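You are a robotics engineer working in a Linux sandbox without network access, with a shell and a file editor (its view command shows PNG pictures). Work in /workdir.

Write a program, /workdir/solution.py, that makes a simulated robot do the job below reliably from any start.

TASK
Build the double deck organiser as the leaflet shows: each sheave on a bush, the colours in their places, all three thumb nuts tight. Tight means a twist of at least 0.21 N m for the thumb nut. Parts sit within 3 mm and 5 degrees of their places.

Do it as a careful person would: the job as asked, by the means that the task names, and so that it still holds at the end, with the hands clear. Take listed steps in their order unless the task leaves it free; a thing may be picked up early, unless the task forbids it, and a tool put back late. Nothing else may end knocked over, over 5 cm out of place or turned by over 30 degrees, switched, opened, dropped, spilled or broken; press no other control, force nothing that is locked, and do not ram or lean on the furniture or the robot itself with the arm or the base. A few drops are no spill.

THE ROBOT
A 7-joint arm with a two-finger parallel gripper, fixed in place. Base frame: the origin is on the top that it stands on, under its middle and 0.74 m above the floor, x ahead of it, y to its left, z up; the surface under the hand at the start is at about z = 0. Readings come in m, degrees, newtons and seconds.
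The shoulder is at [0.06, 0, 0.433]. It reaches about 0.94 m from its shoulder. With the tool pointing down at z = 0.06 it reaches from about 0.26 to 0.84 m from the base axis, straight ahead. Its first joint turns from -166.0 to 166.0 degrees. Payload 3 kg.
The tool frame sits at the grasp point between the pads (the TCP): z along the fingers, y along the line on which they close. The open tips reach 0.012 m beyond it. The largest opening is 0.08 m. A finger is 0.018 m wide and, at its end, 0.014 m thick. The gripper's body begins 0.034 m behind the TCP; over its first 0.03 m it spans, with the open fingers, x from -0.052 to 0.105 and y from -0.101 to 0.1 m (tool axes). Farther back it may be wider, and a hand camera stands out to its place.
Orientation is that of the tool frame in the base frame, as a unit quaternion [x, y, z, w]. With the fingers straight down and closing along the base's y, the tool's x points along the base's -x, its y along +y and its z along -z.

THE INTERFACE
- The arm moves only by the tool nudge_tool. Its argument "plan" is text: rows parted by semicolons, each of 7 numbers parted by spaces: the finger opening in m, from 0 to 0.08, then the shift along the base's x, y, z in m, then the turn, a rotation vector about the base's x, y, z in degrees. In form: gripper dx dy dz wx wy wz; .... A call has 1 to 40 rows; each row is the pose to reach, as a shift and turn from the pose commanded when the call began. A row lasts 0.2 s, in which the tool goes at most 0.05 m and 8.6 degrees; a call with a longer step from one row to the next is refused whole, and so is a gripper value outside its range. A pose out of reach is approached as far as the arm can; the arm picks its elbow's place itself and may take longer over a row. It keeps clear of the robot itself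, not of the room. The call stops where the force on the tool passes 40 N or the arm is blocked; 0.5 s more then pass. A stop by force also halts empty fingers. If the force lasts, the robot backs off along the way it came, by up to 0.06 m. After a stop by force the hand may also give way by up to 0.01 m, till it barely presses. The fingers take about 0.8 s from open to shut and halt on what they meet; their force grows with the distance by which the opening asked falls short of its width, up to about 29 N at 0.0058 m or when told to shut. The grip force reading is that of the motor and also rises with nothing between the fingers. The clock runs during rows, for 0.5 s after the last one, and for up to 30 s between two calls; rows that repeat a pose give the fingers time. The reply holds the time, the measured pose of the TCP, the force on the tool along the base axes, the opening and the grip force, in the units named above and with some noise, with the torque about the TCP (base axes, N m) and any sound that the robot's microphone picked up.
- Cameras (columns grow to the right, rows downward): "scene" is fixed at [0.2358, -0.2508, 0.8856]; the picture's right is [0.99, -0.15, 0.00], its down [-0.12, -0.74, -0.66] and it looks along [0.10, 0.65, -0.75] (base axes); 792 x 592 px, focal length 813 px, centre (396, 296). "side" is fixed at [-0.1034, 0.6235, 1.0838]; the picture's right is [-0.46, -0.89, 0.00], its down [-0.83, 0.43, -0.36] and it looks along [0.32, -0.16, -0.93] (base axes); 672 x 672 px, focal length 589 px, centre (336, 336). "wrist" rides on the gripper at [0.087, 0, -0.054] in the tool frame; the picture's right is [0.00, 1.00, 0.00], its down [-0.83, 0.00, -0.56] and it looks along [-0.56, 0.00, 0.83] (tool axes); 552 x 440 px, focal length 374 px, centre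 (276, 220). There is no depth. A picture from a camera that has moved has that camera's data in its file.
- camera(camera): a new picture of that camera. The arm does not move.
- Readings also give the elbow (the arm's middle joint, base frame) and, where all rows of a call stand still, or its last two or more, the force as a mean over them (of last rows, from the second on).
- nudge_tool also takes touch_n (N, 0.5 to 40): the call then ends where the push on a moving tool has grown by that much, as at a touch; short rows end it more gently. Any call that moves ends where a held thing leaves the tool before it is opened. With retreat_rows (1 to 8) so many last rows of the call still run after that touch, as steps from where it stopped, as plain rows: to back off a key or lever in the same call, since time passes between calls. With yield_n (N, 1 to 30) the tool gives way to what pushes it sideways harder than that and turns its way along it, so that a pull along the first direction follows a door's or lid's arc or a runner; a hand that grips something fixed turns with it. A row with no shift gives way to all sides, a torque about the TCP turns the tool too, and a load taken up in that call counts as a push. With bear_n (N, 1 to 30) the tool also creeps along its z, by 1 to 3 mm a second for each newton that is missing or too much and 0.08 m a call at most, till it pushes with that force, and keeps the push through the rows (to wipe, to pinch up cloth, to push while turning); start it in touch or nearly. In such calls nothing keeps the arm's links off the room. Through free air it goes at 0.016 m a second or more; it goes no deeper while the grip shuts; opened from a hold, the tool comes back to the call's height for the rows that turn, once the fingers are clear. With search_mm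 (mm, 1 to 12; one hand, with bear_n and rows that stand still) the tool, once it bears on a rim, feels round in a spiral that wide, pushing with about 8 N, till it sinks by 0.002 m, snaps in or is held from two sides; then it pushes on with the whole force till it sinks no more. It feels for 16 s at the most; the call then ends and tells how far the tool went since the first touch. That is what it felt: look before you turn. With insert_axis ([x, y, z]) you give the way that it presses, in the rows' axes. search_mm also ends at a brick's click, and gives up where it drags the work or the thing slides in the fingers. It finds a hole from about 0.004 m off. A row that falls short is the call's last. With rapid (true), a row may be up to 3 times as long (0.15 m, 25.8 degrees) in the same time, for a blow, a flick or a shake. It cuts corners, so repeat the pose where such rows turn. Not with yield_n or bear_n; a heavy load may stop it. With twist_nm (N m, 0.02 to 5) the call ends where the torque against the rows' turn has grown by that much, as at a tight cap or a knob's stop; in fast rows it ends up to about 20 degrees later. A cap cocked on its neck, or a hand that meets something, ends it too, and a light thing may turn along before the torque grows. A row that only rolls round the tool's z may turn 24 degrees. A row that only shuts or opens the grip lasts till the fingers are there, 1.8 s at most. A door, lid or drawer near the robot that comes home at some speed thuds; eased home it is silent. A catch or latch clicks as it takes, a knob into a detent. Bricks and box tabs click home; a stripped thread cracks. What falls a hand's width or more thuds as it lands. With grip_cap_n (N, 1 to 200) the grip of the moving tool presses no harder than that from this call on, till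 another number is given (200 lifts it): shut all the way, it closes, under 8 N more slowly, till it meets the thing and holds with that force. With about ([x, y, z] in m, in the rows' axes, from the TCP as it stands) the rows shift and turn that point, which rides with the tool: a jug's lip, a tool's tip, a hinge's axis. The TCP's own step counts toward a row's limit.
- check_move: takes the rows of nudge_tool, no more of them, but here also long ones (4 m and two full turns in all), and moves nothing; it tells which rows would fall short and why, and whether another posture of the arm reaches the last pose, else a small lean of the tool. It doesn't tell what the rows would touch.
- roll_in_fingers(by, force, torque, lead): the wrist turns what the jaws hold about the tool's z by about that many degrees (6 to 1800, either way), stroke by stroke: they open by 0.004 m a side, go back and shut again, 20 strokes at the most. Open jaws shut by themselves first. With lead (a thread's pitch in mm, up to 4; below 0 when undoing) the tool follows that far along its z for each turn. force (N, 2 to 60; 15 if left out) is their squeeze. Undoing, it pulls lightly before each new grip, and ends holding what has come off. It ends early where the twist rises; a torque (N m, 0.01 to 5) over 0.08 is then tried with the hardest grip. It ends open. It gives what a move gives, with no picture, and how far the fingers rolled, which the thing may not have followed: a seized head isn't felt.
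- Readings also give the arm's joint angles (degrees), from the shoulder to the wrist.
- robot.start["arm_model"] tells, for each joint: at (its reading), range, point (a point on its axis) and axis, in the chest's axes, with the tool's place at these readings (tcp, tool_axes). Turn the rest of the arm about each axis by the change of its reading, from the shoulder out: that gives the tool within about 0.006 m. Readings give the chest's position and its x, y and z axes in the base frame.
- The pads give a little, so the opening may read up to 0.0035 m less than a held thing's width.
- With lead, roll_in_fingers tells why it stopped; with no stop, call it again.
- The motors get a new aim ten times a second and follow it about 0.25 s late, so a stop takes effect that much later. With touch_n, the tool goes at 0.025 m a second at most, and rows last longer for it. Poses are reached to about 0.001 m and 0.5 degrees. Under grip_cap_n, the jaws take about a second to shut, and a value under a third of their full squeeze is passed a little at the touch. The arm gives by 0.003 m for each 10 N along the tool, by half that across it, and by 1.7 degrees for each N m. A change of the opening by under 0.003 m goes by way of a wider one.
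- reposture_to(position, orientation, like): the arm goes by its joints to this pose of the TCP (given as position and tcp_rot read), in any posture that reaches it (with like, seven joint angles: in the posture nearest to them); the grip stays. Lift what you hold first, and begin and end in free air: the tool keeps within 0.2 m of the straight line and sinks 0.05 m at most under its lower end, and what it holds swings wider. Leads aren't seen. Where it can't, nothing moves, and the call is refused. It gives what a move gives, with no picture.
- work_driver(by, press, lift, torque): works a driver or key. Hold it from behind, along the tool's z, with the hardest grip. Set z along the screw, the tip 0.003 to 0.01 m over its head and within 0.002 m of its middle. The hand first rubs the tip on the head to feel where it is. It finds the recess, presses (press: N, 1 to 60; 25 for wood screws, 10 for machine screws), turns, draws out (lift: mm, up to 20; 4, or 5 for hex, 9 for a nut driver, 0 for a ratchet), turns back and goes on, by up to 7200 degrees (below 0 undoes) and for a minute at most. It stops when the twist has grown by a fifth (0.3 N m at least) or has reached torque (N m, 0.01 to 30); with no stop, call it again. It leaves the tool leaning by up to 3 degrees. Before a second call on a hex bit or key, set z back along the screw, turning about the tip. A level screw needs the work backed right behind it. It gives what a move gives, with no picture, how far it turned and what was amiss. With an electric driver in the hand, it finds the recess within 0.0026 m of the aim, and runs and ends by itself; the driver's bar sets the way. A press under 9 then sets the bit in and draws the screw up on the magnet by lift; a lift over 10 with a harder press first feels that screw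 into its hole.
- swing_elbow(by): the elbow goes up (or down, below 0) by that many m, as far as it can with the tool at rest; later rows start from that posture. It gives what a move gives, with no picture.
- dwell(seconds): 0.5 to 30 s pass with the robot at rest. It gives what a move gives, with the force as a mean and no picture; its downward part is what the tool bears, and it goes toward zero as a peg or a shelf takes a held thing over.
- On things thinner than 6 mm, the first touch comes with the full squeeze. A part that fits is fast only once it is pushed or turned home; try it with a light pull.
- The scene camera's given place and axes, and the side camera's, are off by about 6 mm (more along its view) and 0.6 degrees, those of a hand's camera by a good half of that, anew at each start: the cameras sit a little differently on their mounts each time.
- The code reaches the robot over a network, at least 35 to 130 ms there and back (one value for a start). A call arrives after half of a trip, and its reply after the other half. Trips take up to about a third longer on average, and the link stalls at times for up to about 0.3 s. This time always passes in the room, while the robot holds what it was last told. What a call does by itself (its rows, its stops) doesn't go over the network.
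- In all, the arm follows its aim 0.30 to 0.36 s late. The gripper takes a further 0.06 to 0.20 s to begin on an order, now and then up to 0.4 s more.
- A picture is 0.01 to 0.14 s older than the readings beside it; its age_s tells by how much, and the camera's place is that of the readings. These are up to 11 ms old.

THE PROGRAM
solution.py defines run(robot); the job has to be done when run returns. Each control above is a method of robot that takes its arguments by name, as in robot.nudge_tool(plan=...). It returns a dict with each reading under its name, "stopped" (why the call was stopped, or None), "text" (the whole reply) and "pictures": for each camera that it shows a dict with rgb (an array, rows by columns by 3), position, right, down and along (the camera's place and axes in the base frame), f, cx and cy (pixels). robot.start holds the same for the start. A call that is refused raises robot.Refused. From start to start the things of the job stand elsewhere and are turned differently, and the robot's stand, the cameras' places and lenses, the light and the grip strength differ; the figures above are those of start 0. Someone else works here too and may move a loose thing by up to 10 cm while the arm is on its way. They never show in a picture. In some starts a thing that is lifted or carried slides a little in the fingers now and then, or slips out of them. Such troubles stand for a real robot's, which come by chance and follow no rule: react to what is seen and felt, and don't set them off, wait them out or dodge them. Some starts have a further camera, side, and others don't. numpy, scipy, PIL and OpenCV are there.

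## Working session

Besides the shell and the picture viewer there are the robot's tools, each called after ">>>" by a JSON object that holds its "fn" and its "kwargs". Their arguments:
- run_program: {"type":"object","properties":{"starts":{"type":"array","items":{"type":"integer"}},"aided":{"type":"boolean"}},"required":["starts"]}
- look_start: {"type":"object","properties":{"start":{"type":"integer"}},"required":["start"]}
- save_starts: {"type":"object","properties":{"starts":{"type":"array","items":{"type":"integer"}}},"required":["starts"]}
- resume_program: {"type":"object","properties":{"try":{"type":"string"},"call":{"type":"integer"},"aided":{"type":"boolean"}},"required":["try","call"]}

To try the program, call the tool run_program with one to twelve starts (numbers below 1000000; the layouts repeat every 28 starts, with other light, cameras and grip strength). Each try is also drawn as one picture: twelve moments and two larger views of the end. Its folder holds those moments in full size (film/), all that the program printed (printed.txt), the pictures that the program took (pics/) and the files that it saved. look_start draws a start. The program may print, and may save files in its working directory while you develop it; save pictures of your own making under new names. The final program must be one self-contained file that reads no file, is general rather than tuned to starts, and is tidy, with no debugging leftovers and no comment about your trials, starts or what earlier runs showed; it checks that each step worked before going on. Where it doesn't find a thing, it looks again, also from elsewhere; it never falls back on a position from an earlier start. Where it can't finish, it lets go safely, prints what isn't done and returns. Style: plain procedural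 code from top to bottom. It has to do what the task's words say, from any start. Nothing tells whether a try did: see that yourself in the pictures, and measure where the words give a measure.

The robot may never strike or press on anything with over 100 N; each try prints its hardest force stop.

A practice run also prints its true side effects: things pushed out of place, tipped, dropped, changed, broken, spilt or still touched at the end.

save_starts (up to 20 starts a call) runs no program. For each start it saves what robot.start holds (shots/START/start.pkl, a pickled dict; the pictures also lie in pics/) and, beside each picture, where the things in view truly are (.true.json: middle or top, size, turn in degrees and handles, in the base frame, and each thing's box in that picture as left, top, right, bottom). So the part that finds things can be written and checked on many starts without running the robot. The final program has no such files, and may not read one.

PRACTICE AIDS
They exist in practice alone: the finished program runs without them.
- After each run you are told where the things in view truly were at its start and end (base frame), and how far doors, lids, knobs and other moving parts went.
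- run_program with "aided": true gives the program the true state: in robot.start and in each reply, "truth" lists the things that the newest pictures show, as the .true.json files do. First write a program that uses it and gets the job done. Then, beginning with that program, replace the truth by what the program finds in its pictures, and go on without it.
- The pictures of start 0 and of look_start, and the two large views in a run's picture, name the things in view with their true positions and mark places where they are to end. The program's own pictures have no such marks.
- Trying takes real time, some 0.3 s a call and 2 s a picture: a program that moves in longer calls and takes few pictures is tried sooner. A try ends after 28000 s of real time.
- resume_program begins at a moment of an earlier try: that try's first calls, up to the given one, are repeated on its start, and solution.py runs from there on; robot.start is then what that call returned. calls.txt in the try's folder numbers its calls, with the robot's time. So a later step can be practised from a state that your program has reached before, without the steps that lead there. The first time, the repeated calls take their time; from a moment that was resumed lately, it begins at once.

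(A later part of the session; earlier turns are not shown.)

```bash
cd /workdir && cat src/h_plan.py
```

```text
# ---------------------------------------------------------------- finding a way

def hand_points(opening, with_gap=False):
    """Points on the fingers, the gripper, its camera and the wrist; also on the gap between the tips if asked."""
    finger = np.concatenate([block((-0.009, opening / 2, z - 0.012), (0.009, opening / 2 + thick, z), 0.006)
                             for z, thick in FINGER])
    gap = [block((-0.008, -opening / 2, 0.01), (0.008, opening / 2, TIP), 0.008)] if with_gap else []
    return np.concatenate([finger, finger * [1, -1, 1], *gap, block(*CAMERA_BODY, 0.007) @ CAMERA_AXES.T + CAMERA_IN_TOOL,
                           *(block(low, high, 0.009) for low, high in HAND),
                           drum(0.046, -0.15, -0.105, 0.015), drum(0.055, -0.29, -0.15, 0.02)])


def solid_heights(job, without=None):
    """How high everything solid stands but one part; the thin studs and the open rack are left out."""
    solids = job["built"] + [body(part) for part in job["parts"] if part is not without]
    return np.maximum(heights_of(job["room"], solids), job["room"]["fixed"])


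def height_map(job, without=None):
    """How high everything stands but the part that is to be gripped; -1 over bare table."""
    heights = np.maximum(solid_heights(job, without), job["room"]["studs"])
    on_rack = without and without["kind"] == "plate" and body(without)[:, 2].min() > RACK_TOP - 0.003
    return heights if on_rack else np.maximum(heights, job["room"]["rack"])


def with_margins(heights):
    return [cv2.dilate(heights, disc(round(margin / CELL))) + margin for margin in MARGINS]


def clearance(room, levels, points, poses):
    """For each pose, the widest margin by which these points of the tool keep off everything."""
    margins = np.zeros(len(poses))
    for batch in np.array_split(np.arange(len(poses)), 1 + len(poses) // 200) if len(poses) else []:
        world = np.float32(points) @ np.float32(tool_axes(poses[batch])).transpose(0, 2, 1)
        world += poses[batch, None, :3]
        under = np.ravel_multi_index(cells(room, world), levels[0].shape)
        passed = sum((world[..., 2] > level.take(under)).all(axis=1) for level in levels)
        margins[batch] = np.r_[0.0, MARGINS][passed * (world[..., 2].min(axis=1) > 0.001)]
    return margins


def in_sight(room, heights, eyes, target):
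    points = target + np.geomspace(0.02, 1.0, 80)[:, None, None] * (eyes - target)
    return (points[..., 2] > heights[cells(room, points)]).all(axis=0)


def without_hidden(room, heights, view, height):
    """The view without the pixels in which something higher hides what lies at this height."""
    rows, columns = view["free"].shape
    ways = rays(view, np.mgrid[0:columns:2, 0:rows:2].T.reshape(-1, 2))
    ways /= ways[:, 2:].clip(None, -0.05)
    hidden = np.any([heights[cells(room, view["eye"] + ways * (level - view["eye"][2]))] > level
                     for level in height + np.arange(0.005, 0.075, 0.003)], axis=0)
    hidden = cv2.resize(np.uint8(hidden).reshape(-1, (columns + 1) // 2), (columns, rows))
    return dict(view, free=view["free"] & (hidden == 0))


def wrist_reach(poses):
    axes = tool_axes(poses)
    flange = poses[:, :3] - 0.21 * axes[..., 2] - SHOULDER
    inward = -flange + axes[..., 2] * (flange * axes[..., 2]).sum(axis=1, keepdims=True)
    return np.linalg.norm(flange + 0.088 * inward / np.linalg.norm(inward, axis=1, keepdims=True), axis=1)


def arm_strain(poses):
    """How far the wrist would be outside the range in which the arm is at ease; much more where it is out of reach."""
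    reach = wrist_reach(poses)
    return abs(reach - reach.clip(*EASY_REACH)) + 30 * abs(reach - reach.clip(*FULL_REACH))


def lifted(pose, height):
    """The pose at this height or more, moved out from the robot where the arm cannot fold so tightly."""
    outward = turn_z(bearing(pose[:3] - SHOULDER))[:, 0]
    poses = np.array([shifted(pose, max(height - pose[2], 0.0) * UP + way * outward) for way in np.arange(0.0, 0.2, 0.005)])
    return poses[np.argmax(wrist_reach(poses) > FULL_REACH[0] + 0.005)] if height > pose[2] else pose


def pose_costs(job, levels, points, poses):
    """What speaks against each pose: a small margin, a strained arm, a lean, a long turn and having failed before."""
    failed = sum((abs(poses - pose) < (0.008, 0.008, 0.004, 14, 7, 7)).all(axis=1) for pose in job["failed"])
    return (0.016 / clearance(job["room"], levels, points, poses).clip(1e-6) + 80 * arm_strain(poses)
            + abs(poses[:, 3:] - [job["pose"][3], 0.0, 0.0]) @ [1 / 300, 1 / 12, 1 / 20] + 4 * failed)


def cheapest_first(choices):
    return sorted(choices, key=lambda choice: choice["cost"])


def way_is_clear(job, levels, points, stops):
    """A wide margin all the way; only its ends may be as tight as they are."""
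    legs = []
    for start, goal in zip(stops, stops[1:]):
        length = np.linalg.norm(goal[:3] - start[:3]) + np.radians(abs(goal[3:] - start[3:])) @ [0.11, 0.25, 0.25]
        legs.append(between(start, goal, np.linspace(0, 1, 2 + int(length / 0.012))))
    poses = np.concatenate(legs)
    margins = clearance(job["room"], levels, points, poses)
    needed = np.full(len(poses), MARGINS[-1])
    for end in (0, -1):
        needed[np.linalg.norm(poses[:, :2] - poses[end, :2], axis=1) < 0.04] = 0.0
    tight = max(min(margins[0], margins[-1]) - 0.0021, 0.001 * (margins[0] > 0))
    return (margins >= np.maximum(needed, tight)).all() and margins[-1] > 0


def find_way(job, goal, then=()):
    """Stops on the lowest clear way to a goal, turning over the base if there is no room elsewhere."""
    start = job["pose"]
    points = hand_points(job["reading"]["opening"])
    if job["held"]:
        points = np.r_[points, job["held"]["points"]]
    levels = with_margins(height_map(job))
    refused = []
    for height in min(start[2], goal[2]) + np.array([0.0, 0.03, 0.07, 0.12, 0.18, 0.25, 0.32]):
        first, last = lifted(start, height), lifted(goal, height)
        hubs = [np.r_[job["base"][:2] * share, max(height, 0.15)] for share in (1.0, 0.75)]
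        for middle in [[], *([np.r_[hub, start[3:]], np.r_[hub, goal[3:]]] for hub in hubs)]:
            stops = [start, first, *middle, last, goal]
            stops = [stop for before, stop in zip(stops, stops[1:]) if abs(stop - before).max() > 1e-4] or [goal]
            if refused.count(len(middle)) < 3 and way_is_clear(job, levels, points, [start, *stops]):
                reason = objection(job, [*stops, *then])
                if not reason or "no clear posture" in reason:
                    return None if reason else stops
                refused.append(len(middle))
    return None


def follow(job, stops):
    return all(move(job, stop, 0.03) for stop in stops)


def coax(job, place):
    """Go straight to a place, turning the hand back wherever the last joint is at its end."""
    for _ in range(6):
        if move(job, np.r_[place, job["pose"][3:]], 0.03):
            return True
        ease = np.clip(job["reading"]["joint angles"][6] + np.mean(YAW_RANGE), -20, 20)
        move(job, job["pose"] + [0, 0, 0, ease, 0, 0], touch_n=5.0)
    return False


def unwind(job):
    """Bring an arm that has twisted itself back to its easy posture, high over the table."""
    angle = bearing(job["base"])
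    pose = np.r_[turn_z(angle) @ [0.42, 0.0, 0.36], angle, 0.0, 0.0]
    if coax(job, lifted(job["pose"], pose[2])[:3]) and coax(job, pose[:3]):
        try:
            job["reading"] = job["robot"].reposture_to(
                position=pose[:3].tolist(), orientation=Rotation.from_matrix(tool_axes(pose)).as_quat().tolist(),
                like=[angle, -10.0, 0.0, 152.0, 0.0, 38.0, 0.0])
            adopt_measured_pose(job)
        except job["robot"].Refused:
            print("the arm keeps its posture")


def go_to_best(job, choices, hover):
    """Go so high over the best of these choices that the arm can reach. None if there is none."""
    if choices and not job["held"] and abs(job["reading"]["joint angles"][2]) > 120:
        unwind(job)
    if job["reading"]["elbow"][2] < 0.5:
        job["reading"] = job["robot"].swing_elbow(by=0.25)
    for again in (False, True):
        refused = []
        for choice in choices:
            pose = choice["pose"]
            if len(refused) < 12 and not any((abs(pose - other) < (0.04, 0.04, 0.04, 18, 7, 10)).all() for other in refused):
                stops = find_way(job, lifted(pose, pose[2] + hover), [pose] if hover else [])
                if stops:
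                    return choice if follow(job, stops) else None
                refused.append(pose)
        if again or not refused or abs(job["reading"]["joint angles"][2]) < 60:
            return None
        unwind(job)


def look_round(job, target, height, count):
    """Pictures of a place from several sides, each unlike those before."""
    heights = height_map(job)
    poses = np.array([viewpoint(target, height + rise, yaw, tilt)
                      for rise in (0.0, 0.06, 0.14) for yaw in range(0, 360, 15) for tilt in (0, 15, 30)])
    eyes = poses[:, :3] + tool_axes(poses) @ CAMERA_IN_TOOL
    turned = poses[:, 3] - np.degrees(np.arctan2(poses[:, 1], poses[:, 0])) - np.mean(YAW_RANGE)
    good = ((clearance(job["room"], with_margins(heights), hand_points(job["reading"]["opening"]), poses) == MARGINS[-1])
            & in_sight(job["room"], solid_heights(job), eyes, target + 0.014 * UP) & (abs(turned) < np.ptp(YAW_RANGE) / 2)
            & (arm_strain(poses) < 0.2))
    hidden = np.mean([~in_sight(job["room"], heights, eyes, target + point) for point in drum(0.008, 0, 0, 0.007)], axis=0)
    costs = 10 * eyes[:, 2] + 80 * arm_strain(poses) + poses[:, 5] / 50 + 2 * hidden
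    views = []
    for _ in range(count):
        order = np.argsort(costs + abs(poses[:, 3] - job["pose"][3]) / 150)
        if not go_to_best(job, [{"pose": poses[n]} for n in order if good[n]], 0.0):
            break
        views.append(view_with_table(job))
        costs += 30 * (0.6 * height - np.linalg.norm((eyes - views[-1]["eye"])[:, :2], axis=1)).clip(0)
    return views


def view_with_table(job):
    view = take_view(job)
    return dict(view, table=bare_table(view, job["tint"]), telling=view["free"])


# ---------------------------------------------------------------- choosing how to handle a part

def stud_through(job, part):
    """The stud that passes through a part, if any."""
    studs = [0.0] if part["kind"] == "plate" else STUDS
    on = [stud for stud in studs if np.hypot(*(on_base(job["base"], [stud, 0, 0]) - part["at"])[:2]) < WIDTH[part["kind"]] / 5]
    return on[0] if on and body(part)[:, 2].min() < STUD_TOP - 0.004 else None


def lean_in_hand(part, poses):
    """The tilt at which a part, gripped at these poses, would be upright."""
    axis = part["axes"][:, 2] @ tool_axes(poses)
    lean = np.degrees(np.arctan2(axis[:, 0], -axis[:, 2]))
    return lean if part["kind"] == "nut" else wrap(2 * lean - 24) / 2 + 12


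def grip_turns(part, tilts):
    """Turns of the tool with the jaws across a part or, where it stands on edge, on its faces: (poses, widths)."""
    axis = part["axes"][:, 2] * np.copysign(1.0, part["axes"][2, 2])
    first = bearing(part["axes"][:, 0] if part["kind"] == "plate" or axis[2] > 0.9999 else axis)
    poses = turned_poses(yaws_round(part["at"], first, 180.0 if part["kind"] == "plate" else 5.0), [0.0], tilts)
    sideways = tool_axes(poses)[..., 1] @ axis
    on_faces = abs(sideways) > 0.99 * np.hypot(*axis[:2]) + (axis[2] > 0.4)
    poses[:, 4] = np.where(on_faces, np.degrees(np.arcsin(axis[2])) * np.sign(sideways),
                           np.degrees(np.arctan2(-sideways, axis[2] + 1e-3)))
    good = abs(poses[:, 4]) < (33 if part["kind"] == "plate" else 16)
    if part["kind"] == "plate" and not on_faces.any():
        poses[:, 4] -= poses[:, 4].clip(-22, 22) * (body(part)[:, 2].min() < 0.006 or abs(axis[2]) < 0.97)
        poses[:, 5] -= lean_in_hand(part, poses * [1, 1, 1, 1, 1, 0])
    return poses[good], np.where(on_faces, HEIGHT[part["kind"]], WIDTH[part["kind"]])[good]


def grip_offsets(part, width, awkward):
    """Where the open jaws may be, from a part's middle: (cost, along, aside, lift, opening), best first."""
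    plate = part["kind"] == "plate"
    far = 0.013 if width == WIDTH["sheave"] else 0.0065
    ways = ((0.012, 0.024, 0.05, 0.075) if plate else (0.004, far))[:None if awkward else 1 + plate]
    alongs = (0.0, *ways, *-np.array(ways))
    asides = [(0.0, 0.006, 0.0), (0.0, 0.003, 0.5)]
    if awkward or plate:
        asides += [(share * (0.037 - width / 2), 0.003, 1.5 + abs(share)) for share in (0.5, -0.5, 1.0, -1.0)]
    lifts = (0.0,) if part["sure"] or not awkward else (0.0, 0.0028) if plate else (0.0, 0.003, 0.006)
    return sorted((cost + (50 if plate else 300) * abs(along) + 900 * lift, along, aside, lift, min(width + 2 * (gap + abs(aside)), 0.08))
                  for along in alongs for aside, gap, cost in asides for lift in lifts)


def placed_for_grip(part, turns, width, along, aside, lift):
    """These turns of the tool with the pads on a part; those that would barely catch it are left out."""
    kind, axes = part["kind"], tool_axes(turns)
    on_faces = width < WIDTH[kind]
    middle = part["at"] + part["axes"][:, 2] * (COLLAR[1] / 2 if kind == "nut" and not on_faces else 0.0)
    ahead = part["axes"][:, 0] if kind == "plate" else frames(np.tile(UP, (len(turns), 1)), axes[..., 1])[..., 1]
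    pads = middle + along * ahead - aside * axes[..., 1]
    depth = abs(axes[:, 2]) @ [0.009, 0.0, PAD]
    if kind == "plate" and not on_faces:
        low_edge = pads[:, 2] - PLATE[1] * abs(axes[..., 1] @ part["axes"][:, 2])
        tips, top = np.maximum(low_edge - 0.0035, 0.0018) + lift, low_edge + 0.003
    else:
        tips = np.maximum(pads[:, 2] - depth, body(part)[:, 2].min() + 0.003) + lift
        top = part["at"][2] + (0.4 * WIDTH[kind] if on_faces else abs(part["axes"][2, 2]) * HEIGHT[kind] / 2)
    pads[:, 2] = tips + depth
    return np.column_stack([pads - axes[..., 2] * (TIP - PAD), turns[:, 3:]])[tips < top - 0.0025]


def grip_choices(job, part, awkward):
    """Ways to grip a part that keep clear of everything else, best first."""
    heights = height_map(job, part)
    levels, choices = with_margins(heights), []
    plate, upright = part["kind"] == "plate", part["axes"][2, 2] > 0.9999
    turns, widths = grip_turns(part, [0] if not awkward else TILTS[:7] if plate else TILTS)
    for width in np.unique(widths):
        for cost, along, aside, lift, opening in grip_offsets(part, width, awkward):
            poses = placed_for_grip(part, turns[widths == width], width, along, aside, lift)
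            if not len(poses) or sum(choice["cost"] < cost + 4 for choice in choices) > 30:
                continue
            costs = cost + pose_costs(job, levels, hand_points(opening, stud_through(job, part) is None), poses)
            lean = lean_in_hand(part, poses)
            square = (abs(lean) < 1.0) & (abs(tool_axes(poses)[..., 1] @ part["axes"][:, 2]) < 0.03) & (
                abs(along) < 0.03 if plate else upright and lift < 0.004 and abs(along) < 0.007)
            askew = abs(lean - lean.clip(min(TILTS), max(TILTS))) if width == WIDTH[part["kind"]] else 90.0
            eyes = poses[:, :3] + HOVER * UP + tool_axes(poses) @ CAMERA_IN_TOOL
            hidden = ~in_sight(job["room"], heights, eyes, part["at"] + 0.008 * UP) & part["sure"]
            totals = costs + 3 * hidden + (6.0 if plate else 2.0) * ~square + askew / 6
            choices += [{"cost": totals[n], "pose": poses[n], "opening": opening, "width": width,
                         "square": square[n], "hidden": hidden[n]} for n in np.flatnonzero(costs < 20)]
    return cheapest_first(choices)


def roominess(job, without=None):
    """How good each cell is for a part to lie in, and which cells are bare table."""
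    room, grid = job["room"], job["room"]["grid"]
    bare = cv2.morphologyEx(room["bare"].astype(np.uint8), cv2.MORPH_CLOSE, disc(20)) > 0
    bare &= room["open"] & (height_map(job, without) < 0)
    space = CELL * cv2.distanceTransform(bare.astype(np.uint8), cv2.DIST_L2, 5)
    reach = np.linalg.norm(grid, axis=2)
    return (space.clip(0, 0.07) - 0.08 * np.linalg.norm(grid[..., :2] - 0.8 * job["base"][:2], axis=2)
            - 0.5 * abs(reach - reach.clip(0.38, 0.62))), bare


def drag_ways(job, part):
    """The straight ways along which a part can slide, each as a list of ever longer (shift, cost)."""
    room, plate = job["room"], part["kind"] == "plate"
    worth, _ = roominess(job, part)
    inner = part["at"] + (0.75 if plate else 0.9) * (body(part) - part["at"])
    if plate:
        inner += np.outer((inner - part["at"]) @ part["axes"][:, 0] / 4, part["axes"][:, 0])
    grips = part["at"] + np.outer([-0.07, 0.0, 0.07], part["axes"][:, 0]) * plate
    firm, loose = height_map(dict(job, parts=[]), part), solid_heights(job, part)
    ways = []
    for angle in np.r_[job["base"][2] + np.arange(0, 360, 22.5), bearing(part["axes"][:, 0]) + np.array([0, 180])]:
        shifts = np.outer(np.r_[0.0, DRAGS] * (2.5 if plate else 1.0), turn_z(angle)[:, 0])
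        met, pushed = ((inner[:, 2] + 0.003 < heights[cells(room, inner + shifts[:, None])]).sum(axis=1) for heights in (firm, loose))
        blocked, pushes = np.maximum.accumulate(met) > 1.1 * met[0] + 12 * plate, np.maximum.accumulate(pushed) > 1.1 * pushed[0]
        gains = worth[cells(room, grips + shifts[:, None])].mean(axis=1) + 0.3 * np.r_[0.0, DRAGS]
        ways.append(list(zip(shifts[~blocked], (4 * pushes - 200 * (gains - gains[0]))[~blocked]))[1:])
    return ways


def drags_from(job, levels, spot, ways, opening, side):
    """Ways to put the tip of one finger, or of both shut, on a spot and to draw it along."""
    points = hand_points(opening)
    poses = turned_poses(yaws_round(spot, 0.0, 5.0), ROLLS + STEEP_ROLLS, TILTS + STEEP_TILTS)
    axes = tool_axes(poses)
    corners = np.column_stack([-np.sign(axes[:, 2, :2].round(3)) * [0.009, 0.007 if side else 0.014], np.full(len(poses), TIP)])
    corners[:, 1] += side * (opening / 2 + 0.007)
    poses[:, :3] = spot - np.einsum("ijk,ik->ij", axes, corners)
    poses = poses[(arm_strain(poses) < 0.3) & (poses[:, 2] + (axes[:, 2] @ points.T).min(axis=1) > 0.004)]
    costs = pose_costs(job, levels, points, poses)
    best = np.argsort(costs)[:min(150, np.count_nonzero(costs < 25))]
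    poses, costs, choices = poses[best], costs[best] + abs(side), []
    for way in ways:
        margins = MARGINS[-1]
        for shift, cost in way:
            margins = np.minimum(margins, clearance(job["room"], levels, points, shifted(poses, shift)))
            choices += [{"cost": costs[n] + 0.008 / margins[n] + cost, "pose": poses[n], "opening": opening, "way": shift}
                        for n in np.flatnonzero(margins)]
    return choices


def drag_choices(job, part):
    """Ways to draw a part toward more room with a finger on its top, best first."""
    kind, upright = part["kind"], abs(part["axes"][2, 2])
    spots = [part["at"] + min(HEIGHT[kind] / max(upright, 0.01), WIDTH[kind]) / 2 * UP]
    if kind != "plate" and upright > 0.9:
        rim = spots[0] + np.mean(RINGS[kind][:2]) * np.array([turn_z(angle)[:, 0] for angle in job["base"][2] + np.arange(0, 360, 45)])
        spots = spots * (kind != "sheave") + list(rim[np.argsort(-roominess(job, part)[0][cells(job["room"], rim)])])
    levels, ways = with_margins(height_map(job, part)), drag_ways(job, part)
    choices = []
    for spot in spots:
        choices += [choice for fingers in ((0.0, 0), (0.08, 1), (0.08, -1)) for choice in drags_from(job, levels, spot, ways, *fingers)]
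        if any(choice["cost"] < 6 for choice in choices):
            break
    return cheapest_first(choices)


def set_down_choices(job):
    """Poses that put the held part on a clear spot of the table, as nearly upright as may be, best first."""
    held, grid = job["held"], job["room"]["grid"]
    worth, bare = roominess(job)
    levels = with_margins(np.where(bare, -1.0, height_map(job).clip(0.004)).astype(np.float32))
    hand = hand_points(held["width"] + 0.008)
    rolls = [20.0, -20.0] if held["width"] == HEIGHT["plate"] else [0.0]  # a plate on edge is to topple
    choices = []
    for cell in peaks(worth, 15, -1.0)[:10]:
        poses = turned_poses(yaws_round(grid[cell], 0.0, 10.0), rolls, [*TILTS, np.clip(held["lean"], min(TILTS), max(TILTS))])
        axes = tool_axes(poses)
        poses[:, :3] = grid[cell] - axes @ held["offset"]
        poses[:, 2] = 0.0012 - np.minimum((axes[:, 2] @ held["points"].T).min(axis=1), (axes[:, 2] @ hand.T).min(axis=1) - 0.001)
        rising = axes[:, 2] @ held["axes"][:, 2]
        askew = np.degrees(np.arccos((rising if held["part"]["kind"] == "nut" else abs(rising)).clip(-1, 1)))
        costs = pose_costs(job, levels, np.r_[hand, held["points"]], poses) - 40 * worth[cell]
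        totals = costs + np.minimum(askew, 48 + abs(askew - 90)) / 6
        choices += [{"cost": totals[n], "pose": poses[n]} for n in np.flatnonzero(costs < 20)]
    return cheapest_first(choices)
```

```bash
cd /workdir && sed -n 1,300p src/i_work.py
```

```text
# ---------------------------------------------------------------- keeping track of the parts

def forget(job, part):
    job["parts"] = [other for other in job["parts"] if other is not part]


def missing(job, name):
    return sum(part["name"] == name for part in job["parts"]) < sum(step[0] == name for step in job["steps"])


def level_finds(job, views, centre, half, with_plates):
    """The parts that these views show standing level round a place, unless something hides them."""
    found = find_rings(views, centre, half, 0.001, job["tint"])
    if with_plates:
        found += find_plates(views, centre, half, 0.002, job["tint"])
    heights, eyes = solid_heights(dict(job, parts=[])), np.array([view["eye"] for view in views])
    return [part for part in sift_finds(job, found) if in_sight(job["room"], heights, eyes, part["at"] + 0.014 * UP).any()]


def update_parts(job, views, found):
    """Forget the parts that have left their places, and take in the finds that make up for missing ones."""
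    for part in job["parts"]:
        table, seen = table_votes(views, 0.7 * body(part)[None] + 0.3 * part["at"])
        doubted = table.sum() > 0.3 * seen.sum() + 3 or any(
            other["name"] == part["name"] and overlap(part, other) for other in found)
        if doubted and pin_down(views, part, 0.004)["score"] < 0.35:
            forget(job, part)
    for part in found:
        if missing(job, part["name"]) and not any(overlap(part, other) for other in job["parts"]):
            job["parts"].append(part)


def floor_for(job, kind):
    """How high the solid things stand, but for those that fit into a part's bore."""
    bore = PLATE_HOLE if kind == "plate" else RINGS[kind][1]
    return cv2.morphologyEx(solid_heights(job).clip(0), cv2.MORPH_OPEN, disc(int(bore / CELL) + 1))


def could_lie(job, kind, places):
    """For each place, whether a part's middle could be there: clear of the solid things, and borne by something."""
    under = cells(job["room"], places)
    support = cv2.dilate(height_map(job).clip(0) * (job["room"]["fixed"] < 0), disc(15))[under]
    return ((places[:, 2] > floor_for(job, kind)[under] + HEIGHT[kind] / 2 - 0.003)
            & (places[:, 2] < support + WIDTH[kind] / 2 + 0.005) & (np.hypot(*places[:, :2].T) < 0.95))


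def believable(job, views, found, least):
    """The finds that fit the pictures and what is known of the table; of those in one place, the best."""
    kind, kept = found[0]["kind"], []
    floor = cv2.erode(floor_for(job, kind), disc(2))
    floor[np.isclose(floor, STAND[1][2])] = 0.0  # the stand overhangs the table
    for part, possible in zip(found, could_lie(job, kind, np.array([part["at"] for part in found]))):
        sunk = np.mean(body(part)[:, 2] < floor[cells(job["room"], body(part))] - 0.003)
        if (possible and sunk < 0.06 and part["score"] > least + 0.15 * (kind == "plate") and has_its_colour(views, part)
                and all(np.linalg.norm(part["at"] - other["at"]) > 0.012 for other in kept)):
            kept.append(part)
    return kept


def without_false_edges(job, view, kind, target):
    """The view without what could pass for a part: the leaflets for a plate; long edges and its own kind for a ring."""
    if kind == "plate":
        return without_hidden(job["room"], cv2.dilate(job["room"]["fixed"], disc(5)) + 0.008, view, 0.0)
    view = dict(without_long_edges(view, kind, target), telling=np.uint8(view["free"]))
    for part in job["parts"]:
        if part["kind"] == kind:
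            discount([view], body(part))
    return dict(view, free=view["telling"] > 0)


def find_fallen(job, views, name, centre):
    """The likeliest parts of this name round a place, in any pose."""
    kind = name.split()[-1]
    grid = level_grid(centre, 0.1 if kind == "plate" else 0.22, 0.004, HEIGHT[kind] / 2)
    spots = (grid[:, :, None] + np.arange(0.0, 0.095, 0.004)[:, None] * UP).reshape(-1, 3)
    spots = spots[could_lie(job, kind, spots) & ~job["room"]["foreign"][cells(job["room"], spots)]]
    if not len(spots):
        return []
    views = [without_false_edges(job, view, kind, centre) for view in views]
    if kind == "plate":
        found = believable(job, views, find_poses(views, name, *poses_on_holes(views, job["base"], centre)), 0.3)
        if found:
            return found
    else:
        spots = spots[np.argsort(-roundness(views, kind, spots))[:{"bush": 3000, "nut": 5000, "sheave": 15000}[kind]]]
    poses = scattered_poses(kind, spots, min(40000 + 10 * len(spots), 160000), job["base"][2], 20.0)
    return believable(job, views, find_poses(views, name, *poses), 0.3)


def refit(job, views, part):
    """The whole pose of a part, from close views of where it was expected. None if it is not there."""
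    spots = part["at"] + np.mgrid[-3:4, -3:4, -3:4].reshape(3, -1).T * 0.004
    views = [without_hidden(job["room"], solid_heights(job), without_false_edges(job, view, part["kind"], part["at"]), part["at"][2])
             for view in views]
    poses = scattered_poses(part["kind"], spots, 12000, bearing(part["axes"][:, 0]), 3.0)
    found = believable(job, views, find_poses(views, part["name"], *poses), 0.4 - 0.04 * job["searches"])
    return dict(found[0], tries=part["tries"]) if found else None


def inspect(job, part):
    """Look at a part closely from three sides. None if it is not there."""
    forget(job, part)
    views = look_round(job, part["at"], part["at"][2] + 0.17, 3)
    seen = refit(job, views, part) if views else None
    trace(job, "inspect", views=[views], part=part, seen=seen, name=part["name"], parts=job["parts"], built=job["built"])
    if seen:
        job["parts"].append(seen)
        carve_rack(job["room"], views, seen)
    return seen


def search_places(job, centre):
    """Places to look at, from a centre outward over the table."""
    grid = level_grid(centre, 0.6, 0.2, 0.008, job["base"][2]).reshape(-1, 3)
    near_table = cv2.dilate((job["room"]["bare"] & job["room"]["open"]).astype(np.uint8), disc(40))[cells(job["room"], grid)]
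    heights = solid_heights(job)[cells(job["room"], grid)]
    places = grid[(near_table > 0) & (heights < 0.1) & (np.linalg.norm(grid[:, :2] - job["base"][:2], axis=1) < 0.55)]
    return [np.r_[centre[:2], 0.008], *sorted(places, key=lambda place: np.linalg.norm(place[:2] - centre[:2]))[:14]]


def search(job, name):
    """Look for a part where it was last, and then farther off. None if it is nowhere to be seen."""
    centre = job["base"] if job["lost"] is None else job["lost"]
    job["lost"], ruled_out = None, []
    set_fingers(job, 0.08)
    for place in search_places(job, centre):
        place[2] += np.clip(height_map(job)[cells(job["room"], place)], 0.0, STUD_TOP)
        views = look_round(job, place, 0.32, 3)
        if not views:
            continue
        known = [id(part) for part in job["parts"]]
        update_parts(job, views, level_finds(job, views, place, 0.26, "plate" in name))
        for fallen in (False, True):
            if fallen:
                candidates = find_fallen(job, views, name, place)
            else:
                candidates = [part for part in job["parts"] if part["name"] == name and id(part) not in known]
            trace(job, "search", views=[views], found=candidates, name=name, place=np.round(place, 3), parts=job["parts"], built=job["built"])
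            for candidate in candidates[:3]:
                forget(job, candidate)
                if all(np.linalg.norm(candidate["at"] - other) > 0.008 for other in ruled_out + job["out of reach"]):
                    part = inspect(job, candidate)
                    if part:
                        return part
                    ruled_out.append(candidate["at"])
    job["searches"] += 1
    return None


def look_from_above(job, part):
    """The part as the camera shows it from over the grip. None unless that is plainly it."""
    views = [view_with_table(job)]
    seen = pin_down(views, part, 0.006)
    trace(job, "close", views=[views], part=part, seen=seen, shift=np.round(1e3 * (seen["at"] - part["at"]), 1))
    if seen["score"] < 0.55 or not has_its_colour(views, seen):
        return None
    forget(job, part)
    job["parts"].append(seen)
    return seen


def next_part(job, name, stud):
    """The part of this name to deal with next, freshly seen from close by. None if it is not found."""
    alike = [part for part in job["parts"] if part["name"] == name]
    if missing(job, name) and (job["lost"] is not None or not alike):
        part = search(job, name)
        return part if part and stud_through(job, part) in (None, stud) else None
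    if not alike:
        return None
    part = min(alike, key=lambda part: ({stud: 0, None: 1}.get(stud_through(job, part), 2), 0.5 * part["sure"]
                                        + 0.1 * part["tries"] + np.linalg.norm(part["at"][:2] - job["base"][:2])))
    choice = part["sure"] and hover_to_grip(job, part)
    seen = (choice and not choice["hidden"] and look_from_above(job, part)) or inspect(job, part)
    job["lost"] = None if seen else part["at"]
    return seen


# ---------------------------------------------------------------- picking up and setting down

def holds(job):
    return job["reading"]["opening"] > 0.003


def holds_squarely(job):
    return job["held"]["square"] and abs(job["reading"]["opening"] + 0.001 - job["held"]["width"]) < 0.003


def held_part(job):
    """The held part, where the fingers have it now."""
    axes = measured_axes(job)
    return dict(job["held"]["part"], at=job["reading"]["position"] + axes @ job["held"]["offset"], axes=axes @ job["held"]["axes"])


def check_for_loss(job):
    if job["held"] and not holds(job):
        print("the", job["held"]["part"]["name"], "left the fingers")
        trace(job, "LOSS", name=job["held"]["part"]["name"], pose=np.round(job["pose"], 3))
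        job["lost"], job["held"] = job["pose"][:3].copy(), None


def lower(job, pose, touch, step):
    """Go down to a pose, or till something is in the way. True if the tool got there."""
    return move(job, pose, step, touch_n=touch) or job["pose"][2] < pose[2] + 0.001


def rise_to(job, height):
    for _ in range(2):
        if job["pose"][2] < height - 0.002:
            move(job, lifted(job["pose"], height), 0.02)
            check_for_loss(job)


def view_of_hand(job):
    view = take_view(job)
    view["free"][:] = True
    return view


def close_on(job, part, width, square):
    """Shut the fingers on a part and note where it is between them. True if they hold it."""
    if abs(set_fingers(job, 0.0) + 0.001 - width) > (0.003 if square else 0.005):
        set_fingers(job, min(max(width, job["reading"]["opening"]) + 0.008, 0.08))
        return False
    axes = measured_axes(job)
    offset = (part["at"] - job["reading"]["position"]) @ axes * [1, 0, 1]
    job["held"] = {"part": part, "offset": offset, "axes": axes.T @ part["axes"], "width": width, "square": square,
                   "points": (body(part) - part["at"]) @ axes + offset, "grip": job["pose"].copy(),
                   "lean": lean_in_hand(part, job["pose"][None])[0]}
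    if square:
        job["held"]["axes"] = TOOL_DOWN
    return True


def check_grip(job):
    """See where along the pads the part has come to lie."""
    view, expected = view_of_hand(job), held_part(job)
    seen = pin_down([view], expected, 0.006)
    shift = (seen["at"] - expected["at"]) @ measured_axes(job) * (seen["score"] > 0.35)
    trace(job, "inhand", view=view, part=expected, shift=np.round(1e3 * shift, 2), score=round(seen["score"], 2))
    job["held"]["seen"] = job["held"]["offset"] + shift
    job["held"]["offset"][0] += shift[0] * (1.0 if abs(shift[0]) > 0.0012 else 0.5)


def check_slide(job):
    """See whether the part has slid down between the pads, and allow for it."""
    view, part = view_of_hand(job), held_part(job)
    drops = np.arange(-0.001, 0.012, 0.00025)
    places = job["reading"]["position"] + measured_axes(job) @ job["held"]["seen"] - drops[:, None] * UP
    scores = pose_scores([view], part["kind"], places, np.tile(part["axes"], (len(drops), 1, 1)), False)
    trace(job, "slide", view=view, part=part, drop=round(1e3 * drops[scores.argmax()], 2), score=round(scores.max(), 2))
    if scores.max() > 0.3 and drops[scores.argmax()] > 0.0008:
        job["held"]["offset"][2] += drops[scores.argmax()]


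def hover_over(job, choices):
    """Go over the best of these choices with the fingers opened to suit. None if there is none."""
    if choices and choices[0]["opening"] < job["opening"] - 0.0005:
        set_fingers(job, choices[0]["opening"])
    choice = go_to_best(job, choices, HOVER)
    if choice and abs(job["opening"] - choice["opening"]) > 0.0005:
        set_fingers(job, choice["opening"])
    return choice


def hover_to_grip(job, part):
    plain = [choice for choice in grip_choices(job, part, False) if choice["cost"] < 5.5 and choice["square"]]
    return hover_over(job, plain) or hover_over(job, grip_choices(job, part, True))


def drag(job, part):
    """Draw a part out of a place where the fingers cannot get round it. False if no finger can reach it."""
    choice = hover_over(job, drag_choices(job, part))
    trace(job, "drag", name=part["name"], choice=choice)
    if not choice:
        return False
    pose = choice["pose"]
    job["failed"].append(pose)
    lower(job, shifted(pose, 0.02 * UP), 4.0, 0.02)
    if not move(job, shifted(pose, -0.004 * UP), 0.002, touch_n=3.0) and job["pose"][2] < pose[2] + 0.015:
        start = job["pose"].copy()
        send(job, np.array([shifted(start, share * choice["way"]) for share in np.linspace(0, 1, 40)]),
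             bear_n=3.0, insert_axis=[0.0, 0.0, -1.0])
        adopt_measured_pose(job)
        part["at"] = part["at"] + (job["pose"] - start)[:3] * [1, 1, 0]
    rise_to(job, pose[2] + HOVER)
    return True


def pick(job, part):
    """Grip a part and lift it; where that cannot be done or keeps failing, draw it into the open. True if it is in the hand."""
    loose = stud_through(job, part) is None
    dragged = loose and len(job["failed"]) % 4 == 3 and drag(job, part)
    choice = not dragged and hover_to_grip(job, part)
    part["sure"], part["tries"] = False, part["tries"] + 1
    if not choice:
        if loose and not dragged and not drag(job, part) and part["tries"] > 2:
            forget(job, part)
            job["out of reach"].append(part["at"])
```

```bash
cd /workdir && sed -n 300,560p src/i_work.py; cat src/z_dev.py src/z_drop.py
```

```text
            job["out of reach"].append(part["at"])
        return False
    pose = choice["pose"]
    trace(job, "grip", name=part["name"], cost=round(choice["cost"], 1), width=choice["width"], opening=round(choice["opening"], 3), square=choice["square"], pose=np.round(pose, 4))
    if (lower(job, shifted(pose, 0.02 * UP), 6.0, 0.02) and lower(job, pose, 4.0, 0.005)
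            and close_on(job, part, choice["width"], choice["square"])):
        forget(job, part)
        if choice["square"]:
            check_grip(job)
    else:
        job["failed"].append(pose)
    rise_to(job, pose[2] + HOVER)
    return job["held"] is not None


def let_go(job):
    job["held"] = None
    set_fingers(job, min(job["reading"]["opening"] + 0.009, 0.08))


def set_down(job):
    """Put the held part on a clear spot of the table or, failing that, back where it was."""
    choice = go_to_best(job, set_down_choices(job), 0.05)
    if not choice and holds(job):
        choice = go_to_best(job, [{"pose": job["held"]["grip"]}], HOVER)
    trace(job, "setdown", choice=choice, lean=round(job["held"]["lean"]))
    if choice and lower(job, shifted(choice["pose"], 0.015 * UP), 6.0, 0.015):
        lower(job, shifted(choice["pose"], -0.002 * UP), 3.0, 0.003)
    check_for_loss(job)
    if choice and job["held"]:
        job["parts"].append(held_part(job))
        let_go(job)
    rise_to(job, 0.1)


# ---------------------------------------------------------------- putting the parts in their places

def over_stud(job, stud, height, offset):
    """Poses with a point of the tool at a height on a stud's line and the jaws across the row, the nearer first."""
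    place = on_base(job["base"], [stud, 0.0, height])
    yaws = yaw_within_range(job["base"][2] + np.array([0.0, 180.0]), place)
    costs = abs(yaws - job["pose"][3]) + 9 * (abs(yaws - bearing(place) - np.mean(YAW_RANGE)) - 125).clip(0)
    poses = [np.r_[place, yaw, 0.0, 0.0] for yaw in yaws[np.argsort(costs)]]
    return [shifted(pose, -tool_axes(pose) @ offset) for pose in poses]


def go_over_stud(job, stud, height, offset):
    return go_to_best(job, [{"pose": pose} for pose in over_stud(job, stud, height, offset)], 0.0) is not None


def foot(job):
    """The middle of the held part's underside, in the tool's frame."""
    return job["held"]["offset"] + HEIGHT[job["held"]["part"]["kind"]] / 2 * UP


def underside(job):
    return job["reading"]["position"][2] - foot(job)[2]


def bring_over(job, stud):
    """Carry the held part to just over its stud. True if it is still squarely in the hand."""
    if not (holds_squarely(job) and go_over_stud(job, stud, STUD_TOP + 0.018, foot(job)) and holds_squarely(job)):
        return False
    check_slide(job)
    lower(job, over_stud(job, stud, STUD_TOP + 0.004, foot(job))[0], 6.0, 0.006)
    return holds_squarely(job)


def rub(job):
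    """Bear on the held part and work it about a little."""
    angles = np.linspace(0, 6 * np.pi, 36)
    wobble = np.zeros((len(angles), 6))
    wobble[:, 0], wobble[:, 1], wobble[:, 3] = 0.0012 * np.cos(angles), 0.0012 * np.sin(angles), 0.8 * np.sin(1.7 * angles)
    send(job, job["pose"] + abs(np.sin(angles / 6))[:, None] ** 0.5 * wobble, bear_n=8.0)


def feel_down(job, stud, seat):
    """Feel the held part down its stud, working it free where it catches. True if it is well on."""
    kind = job["held"]["part"]["kind"]
    floor = max(NUT_START if kind == "nut" else seat, LOWEST_TCP - foot(job)[2])
    on = {"nut": NUT_START + 0.002, "sheave": seat + HEIGHT["bush"] - 0.004}.get(kind, STUD_TOP - 0.01)
    goal = over_stud(job, stud, floor - 0.001, foot(job))[0]
    catches = 0
    while catches < 4 and holds_squarely(job) and underside(job) > floor + 0.002:
        before = underside(job)
        move(job, goal, 0.003, touch_n=8.0)
        trace(job, "insert", name=job["held"]["part"]["name"], under=round(underside(job), 4), force=job["reading"]["force"], off=np.round(1e3 * (job["reading"]["position"] - goal[:3]), 1))
        if holds_squarely(job) and underside(job) > max(before - 0.001, floor + 0.002):
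            catches += 1
            if catches % 2:
                send(job, np.array([job["pose"]] * 3), bear_n=8.0, search_mm=2.0 if underside(job) < on else 5.0)
            else:
                rub(job)
            adopt_measured_pose(job)
            trace(job, "catch", n=catches, stopped=job["reading"]["stopped"], under=round(underside(job), 4))
        goal[:2] = job["pose"][:2]
    return holds_squarely(job) and underside(job) < on


def feel_top(job, part, stud, seat):
    """Press on a part with the finger tips, either side of the stud. How far is its top above where it belongs?"""
    top = seat + HEIGHT[part["kind"]]
    pose = over_stud(job, stud, top - 0.003, TIP * UP)[0]
    rise_to(job, max(job["pose"][2], top + TIP) + 0.018)
    job["opening"] = 0.028 if part["kind"] == "sheave" else 0.0135
    move(job, np.r_[pose[:2], job["pose"][2], pose[3:]], 0.015)
    set_fingers(job, job["opening"])
    touched = not move(job, pose, 0.003, touch_n=6.0) or job["reading"]["force"][2] > 2.5
    excess = job["reading"]["position"][2] - TIP - top
    trace(job, "feel", name=part["name"], excess=round(1e3 * excess, 1), force=job["reading"]["force"], touched=touched)
    rise_to(job, max(STUD_TOP + 0.04, job["pose"][2] + 0.02))
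    return excess if touched else -1.0


def grip_again(job, part, stud, height):
    """Take hold of a part that sits on its stud with its underside at this height."""
    kind = part["kind"]
    part = dict(part, at=on_base(job["base"], [stud, 0.0, height + HEIGHT[kind] / 2]), axes=turn_z(job["base"][2]))
    pose = over_stud(job, stud, max(height + 0.003 * (kind != "plate"), LOWEST_TCP - TIP), TIP * UP)[0]
    set_fingers(job, WIDTH[kind] + 0.014)
    move(job, np.r_[pose[:2], job["pose"][2], pose[3:]], 0.015)
    return lower(job, pose, 6.0, 0.005) and close_on(job, part, WIDTH[kind], True)


def roll(job, **how):
    """Turn the nut in the fingers. Why that ended early, or None."""
    job["reading"] = job["robot"].roll_in_fingers(force=25, **how)
    job["opening"] = job["reading"]["opening"]
    adopt_measured_pose(job)
    trace(job, "roll", rolled=job["reading"].get("fingers rolled"), stopped=job["reading"]["stopped"], pose=np.round(job["pose"], 4))
    return job["reading"]["stopped"]


def bears_twist(job, stud, seat, twist):
    """Grip the nut afresh and turn it on slowly. True if it resists with this twist."""
    set_fingers(job, 0.04)
    start = over_stud(job, stud, max(seat + 0.003, job["pose"][2] - TIP - 0.001), TIP * UP)[0] + [0, 0, 0, 16, 0, 0]
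    if not move(job, start) or abs(set_fingers(job, 0.0) - WIDTH["nut"]) > 0.004:
        return False
    borne = job["reading"]["ft_torque"][2]
    send(job, job["pose"] - np.arange(1, 41)[:, None] * [0, 0, 0, 0.8, 0, 0], twist_nm=max(twist - borne, 0.02))
    trace(job, "twist", before=borne, turned=round(job["pose"][3] - start[3], 2), stopped=job["reading"]["stopped"], after=job["reading"]["ft_torque"][2])
    return "torque" in (job["reading"]["stopped"] or "")


def screw_down(job, stud, seat):
    """Run the held nut down its stud and tighten it. True if it then bears the twist."""
    lowest = seat + foot(job)[2] - 0.0015
    job["held"] = None
    for _ in range(7):
        turn = (job["pose"][2] - lowest) * 1000 / PITCH * 360
        if roll(job, by=float(np.clip(turn, 180, 1800)), torque=SEATING_TWIST, lead=PITCH if turn > 0 else 0.1):
            break
    return any(bears_twist(job, stud, seat, twist) for twist in TWISTS)


def settle(job, part, stud, seat):
    """Leave a part on its stud and check it, taking it again if it is not home. True once it is."""
    nut = part["kind"] == "nut"
    for tries_left in (3, 2, 1, 0):
        tight = nut and job["held"] is not None and screw_down(job, stud, seat)
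        let_go(job)
        excess = feel_top(job, part, stud, seat)
        if abs(excess) < 0.0013 and tight == nut:
            home = on_base(job["base"], [stud, 0.0, seat + HEIGHT[part["kind"]] / 2])
            job["built"].append(body(dict(part, at=home, axes=turn_z(job["base"][2]))))
            return True
        if not tries_left or excess < -0.002 or not grip_again(job, part, stud, seat + excess):
            break
        if tight:
            roll(job, by=-900, lead=-PITCH)
            set_fingers(job, 0.0)
        if not feel_down(job, stud, seat):
            break
    if not job["held"]:
        job["lost"] = job["pose"][:3].copy()
    return False


def put_on(job, part, stud, seat):
    """One try at getting a part from where it is to its place. True if it is felt to sit there."""
    if stud_through(job, part) == stud and part["axes"][2, 2] > 0.85:
        if not go_over_stud(job, stud, STUD_TOP + 0.035, TIP * UP):
            return False
        forget(job, part)
    elif not (pick(job, part) and bring_over(job, stud) and feel_down(job, stud, seat)):
        return False
    return settle(job, part, stud, seat)


def fit(job, name, stud, seat):
    """Put a part of this name in its place. False if that fails time and again."""
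    job.update({"failed": [], "out of reach": [], "searches": 0})
    for _ in range(20):
        part = next_part(job, name, stud)
        if part and put_on(job, part, stud, seat):
            return True
        check_for_loss(job)
        rise_to(job, STUD_TOP + 0.04)
        if job["held"]:
            set_down(job)
        if job["held"] or job["searches"] == 3:
            break
    return False


def get_to_know(job):
    """Find the base, the room round it and the parts. False if the base is not clearly seen."""
    base = locate_base(job)
    if base is None:
        return False
    wide, close = survey(job, base, WIDE_LOOKS), survey(job, base, CLOSE_LOOKS)
    matches = match_features(wide + close)
    if len(matches) < 5:
        return False
    job["mount"], base, support = calibrate(wide + close, matches, base)
    if support < 300:
        return False
    job["base"] = base = face_label(wide + close, base)
    job["tint"] = table = table_tint(wide + close, base)
    job["room"] = room = map_room(wide, matches, base, table)
    found = find_rings(wide, base, 0.55, 0.001, table) + find_plates(wide, base, 0.45, 0.002, table)
    job["parts"] = [dict(part, sure=True) for part in sift_finds(job, found)]
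    map_other_things(room, wide, base, job["parts"])
    job["built"] = [on_base(base, block((-x, -y, 0), (x, y, z), 0.05)) for x, y, z in (WOOD, BED)]
    room["studs"] = heights_of(room, [on_base(base, drum(0.004, 0.0, STUD_TOP, 0.004) + [stud, 0, 0]) for stud in STUDS])
    trace(job, "survey", base=np.round(base, 4), support=support, n=len(job["parts"]), views=(wide, close), room=job["room"], parts=job["parts"], mount=job["mount"])
    return True


def build(job):
    if any(get_to_know(job) for _ in range(3)):
        while job["steps"] and fit(job, *job["steps"][0]):
            job["steps"].pop(0)


def leave(job):
    if job["held"]:
        set_down(job)
    rise_to(job, 0.2)


def run(robot):
    steps = [(name, stud, seat) for names, seat in LAYERS for name, stud in zip(names, STUDS if len(names) == 3 else [0.0])]
    job = {"robot": robot, "reading": robot.start, "opening": 0.08, "mount": np.zeros(6), "steps": steps,
           "held": None, "lost": None, "failed": []}
    adopt_measured_pose(job)
    for stage in (build, leave):
        try:
            stage(job)
        except robot.Refused as refusal:
            print("the robot refused a call:", refusal)
    print("not done: " + ", ".join(step[0] for step in steps) if steps else "the organiser is built and its nuts are tight")


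# ---- dev only
import pickle as _pickle, time as _time
np.set_printoptions(suppress=True, linewidth=200)
_N = [0]
_LOG = []
_KEY = {"bush": "axle bush", "nut": "thumb nut"}
def _brief(job, p):
    if not p: return "-"
    s = f"({p['at'][0]:.4f},{p['at'][1]:.4f},{p['at'][2]:.4f} t{np.degrees(np.arccos(np.clip(p['axes'][2, 2], -1, 1))):.0f} s{p['score']:.2f}"
    T = [t for t in job["robot"].truth or [] if t["name"] == _KEY.get(p["name"], p["name"])]
    if T:
        t = min(T, key=lambda t: np.linalg.norm(t["centre"] - p["at"]))
        s += f" err{np.round(1e3 * (p['at'] - t['centre'])).astype(int)} T{t.get('tilt')}"
    return s + ")"
def trace(job, tag, **k):
    _N[0] += 1
    big = {a: b for a, b in k.items() if a in ("view", "views", "room", "found", "part", "parts", "built", "seen", "mount")}
    if big:
        def slim(v): return {a: b for a, b in v.items() if a not in ("table", "telling", "edges")}
        if "view" in big: big["view"] = slim(big["view"])
        if "views" in big: big["views"] = [[slim(v) for v in g] for g in big["views"]]
        if "room" in big: big["room"] = {a: (b.astype(np.float32) if b.dtype == float else b) for a, b in big["room"].items() if a != "grid"}
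        _pickle.dump(dict(k, **big, truth=job["robot"].truth), open(f"d{_N[0]:03d}_{tag}.pkl", "wb"))
    extra = ([f"seen={_brief(job, k['seen'])}"] if "seen" in k else []) + ([" ".join(_brief(job, p) for p in k["found"][:4])] if "found" in k else [])
    if tag == "inspect": extra.insert(0, f"n={len(k['views'][0])} exp={_brief(job, k['part'])}")
    if k.get("choice"): k["choice"] = {a: np.round(b, 3) for a, b in k["choice"].items()}
    print(f"#{_N[0]} {tag}", *(f"{a}={b}" for a, b in k.items() if a not in big), *extra, file=_LOG[0], flush=True)

class _Proxy:
    def __init__(s, r):
        s.r = r; s.start = r.start; s.Refused = r.Refused; s.n = 0; s.truth = r.start.get("truth"); s.t0 = _time.time()
    def __getattr__(s, name):
        f = getattr(s.r, name)
        def call(**k):
            s.n += 1
            if _time.time() - s.t0 > 4200: raise s.Refused("dev time limit")
            r = f(**k)
            if isinstance(r, dict) and r.get("truth"): s.truth = r["truth"]
            if name == "check_move":
                t = r if isinstance(r, str) else r.get("text")
                if "fall short" in t: print(f"  {s.n} check {t[17:220]}", file=_LOG[0], flush=True)
            elif name != "camera":
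                o = {a: b for a, b in k.items() if a != "plan"}
                rows = k.get("plan", "").count(";") + 1
                print(f"  {s.n} {name[:5]} {rows} {o or ''} t{r['clock']:.0f}/{_time.time() - s.t0:.0f} {r['position']} F{r['force']} o{r['opening']} j3 {r['joint angles'][2]:.0f} j7 {r['joint angles'][6]:.0f} el {r['elbow'][2]:.2f}",
                      (r["stopped"] or "").replace("the force on the tool changed by as much as was asked; the commanded pose now lies on the row's line, as far along as the tool got","TOUCH"), *[f"{a}={r[a]}" for a in r if "sound" in a or "heard" in a], "OUT" * ("out of reach" in r["text"]), file=_LOG[0], flush=True)
            return r
        return call

_run = run
def run(robot):
    _LOG.append(open("log.txt", "w"))
    _run(_Proxy(robot))


# ---- dev only: deliberate drops
_PLAN = PLAN_HERE
_send, _bring_over, _put_on = send, bring_over, put_on
def send(job, poses, **options):
    if job.get("armed") is not None and job["held"] and len(poses) > 2:
        k = job["armed"]; job["armed"] -= len(poses)
        if k < len(poses):
            job["armed"] = None
            rows = plan_text(job, poses[:k + 3]).split(";")
            rows = rows[:k] + [f"{min(job['held']['width'] + 0.008, 0.08):.4f} " + r.split(" ", 1)[1] for r in rows[k:]]
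            job["reading"] = job["robot"].nudge_tool(plan=";".join(rows + rows[-1:] * 2))
            adopt_measured_pose(job); set_fingers(job, 0.0)
            trace(job, "DROP", at=np.round(job["pose"], 3), t=job["reading"]["clock"])
            return False
    return _send(job, poses, **options)
def bring_over(job, stud):
    rng = job.setdefault("rng", np.random.default_rng(int(1e5 * abs(job["base"][0] + job["base"][2]))))
    key = len(job["steps"]); first = key not in job.setdefault("carried", set()); job["carried"].add(key)
    if not (first and holds_squarely(job) and rng.random() < _PLAN[job["held"]["part"]["kind"]]): return _bring_over(job, stud)
    job["armed"] = int(rng.integers(1, 15))
    _bring_over(job, stud)
    if job["armed"] is not None and job["held"]:
        job["armed"] = 0; send(job, np.array([job["pose"]] * 3))
    job["armed"] = None
    return False
```

```bash
cd /workdir && cat > solution.py <<'EOF'
def run(robot):
    try:
        r = robot.nudge_tool(plan="; ".join(f"0.08 {0.001*n} 0 0 0 0 0" for n in range(1, 11)), bear_n=3.0, insert_axis=[0.0, 0.0, -1.0], touch_n=12.0)
        print(r["text"][:900])
    except robot.Refused as e:
        print("refused", e)
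EOF
cat runs/028*start22/log.txt | grep -n -i "force on\|40 N\|drag" | head -20
```

```text
15:  40 nudge 7  t45/38 [0.3759, 0.3886, 0.226] F[-0.1, 0.0, -0.8] o0.0802 j3 -21 j7 -34 el 0.71  
89:  140 nudge 2  t218/267 [0.3763, 0.4234, 0.0672] F[0.7, -0.9, 0.1] o0.0279 j3 1 j7 -35 el 0.62  
213:#49 drag name=middle plate choice={'cost': np.float64(-1.601), 'pose': array([  0.315,   0.428,   0.029, 175.   ,   0.   ,  -6.   ]), 'opening': np.float64(0.0), 'way': array([-0.  , -0.12,  0.  ])}
224:#51 drag name=middle plate choice={'cost': np.float64(2.159), 'pose': array([ 0.315,  0.304,  0.029, 25.   ,  0.   ,  6.   ]), 'opening': np.float64(0.0), 'way': array([-0.  , -0.03,  0.  ])}
249:#55 drag name=middle plate choice={'cost': np.float64(-0.781), 'pose': array([0.335, 0.283, 0.052, 0.   , 0.   , 0.   ]), 'opening': np.float64(0.0), 'way': array([-0.023,  0.055,  0.   ])}
259:#57 drag name=middle plate choice={'cost': np.float64(0.851), 'pose': array([ 0.314,  0.335,  0.051, 75.   ,  0.   ,  0.   ]), 'opening': np.float64(0.0), 'way': array([ 0.008, -0.06 ,  0.   ])}
260:  340 nudge 5 {'touch_n': 4.0} t630/655 [0.3131, 0.3354, 0.0704] F[0.1, 0.4, -0.9] o0.0002 j3 12 j7 17 el 0.65  
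269:#59 drag name=middle plate choice={'cost': np.float64(0.47), 'pose': array([ 0.322,  0.276,  0.051, -5.   ,  0.   ,  0.   ]), 'opening': np.float64(0.0), 'way': array([0.  , 0.06, 0.  ])}
279:#61 drag name=middle plate choice={'cost': np.float64(0.933), 'pose': array([ 0.322,  0.335,  0.051, 75.   ,  0.   ,  0.   ]), 'opening': np.float64(0.0), 'way': array([-0.  , -0.06,  0.  ])}
289:#63 drag name=middle plate choice={'cost': np.float64(0.332), 'pose': array([ 0.322,  0.275,  0.051, 10.   ,  0.   ,  0.   ]), 'opening': np.float64(0.0), 'way': array([0.  , 0.06, 0.  ])}
299:#65 drag name=middle plate choice={'cost': np.float64(0.653), 'pose': array([  0.323,   0.335,   0.051, 175.   ,   0.   ,   0.   ]), 'opening': np.float64(0.0), 'way': array([-0.  , -0.06,  0.  ])}
320:#70 drag name=middle plate choice={'cost': np.float64(0.086), 'pose': array([ 0.323,  0.275,  0.051, 75.   ,  0.   ,  0.   ]), 'opening': np.float64(0.0), 'way': array([-0.007,  0.06 ,  0.   ])}
323:  437 nudge 40 {'bear_n': 3.0, 'insert_axis': [0.0, 0.0, -1.0]} t943/1156 [0.3213, 0.2935, 0.0526] F[0.5, 0.2, -0.4] o0.0006 j3 2 j7 -44 el 0.65 stopped in row 15: the force on the tool passed its limit at 40 N (the readings are from after the stop); the commanded pose is now the measured one 
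325:  440 nudge 3  t947/1158 [0.3097, 0.2504, 0.1348] F[0.2, -0.3, 0.3] o0.0001 j3 -5 j7 -44 el 0.72  
330:#72 drag name=middle plate choice={'cost': np.float64(0.86), 'pose': array([  0.321,   0.291,   0.051, -10.   ,   0.   ,   0.   ]), 'opening': np.float64(0.0), 'way': array([-0.008,  0.06 ,  0.   ])}
403:#87 drag name=middle plate choice={'cost': np.float64(0.619), 'pose': array([ 0.314,  0.347,  0.051, 15.   ,  0.   ,  0.   ]), 'opening': np.float64(0.0), 'way': array([ 0.007, -0.06 , -0.   ])}
413:#89 drag name=middle plate choice={'cost': np.float64(1.292), 'pose': array([ 0.322,  0.288,  0.051, 95.   ,  0.   ,  0.   ]), 'opening': np.float64(0.0), 'way': array([0.  , 0.03, 0.  ])}
423:#91 drag name=middle plate choice={'cost': np.float64(1.557), 'pose': array([  0.322,   0.31 ,   0.051, -10.   ,   0.   ,   0.   ]), 'opening': np.float64(0.0), 'way': array([-0.004,  0.03 ,  0.   ])}
433:#93 drag name=middle plate choice={'cost': np.float64(0.825), 'pose': array([ 0.318,  0.339,  0.051, 60.   ,  0.   ,  0.   ]), 'opening': np.float64(0.0), 'way': array([-0.  , -0.06,  0.  ])}
443:#95 drag name=middle plate choice={'cost': np.float64(0.872), 'pose': array([ 0.319,  0.28 ,  0.051, 25.   ,  0.   ,  0.   ]), 'opening': np.float64(0.0), 'way': array([0.  , 0.06, 0.  ])}
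```

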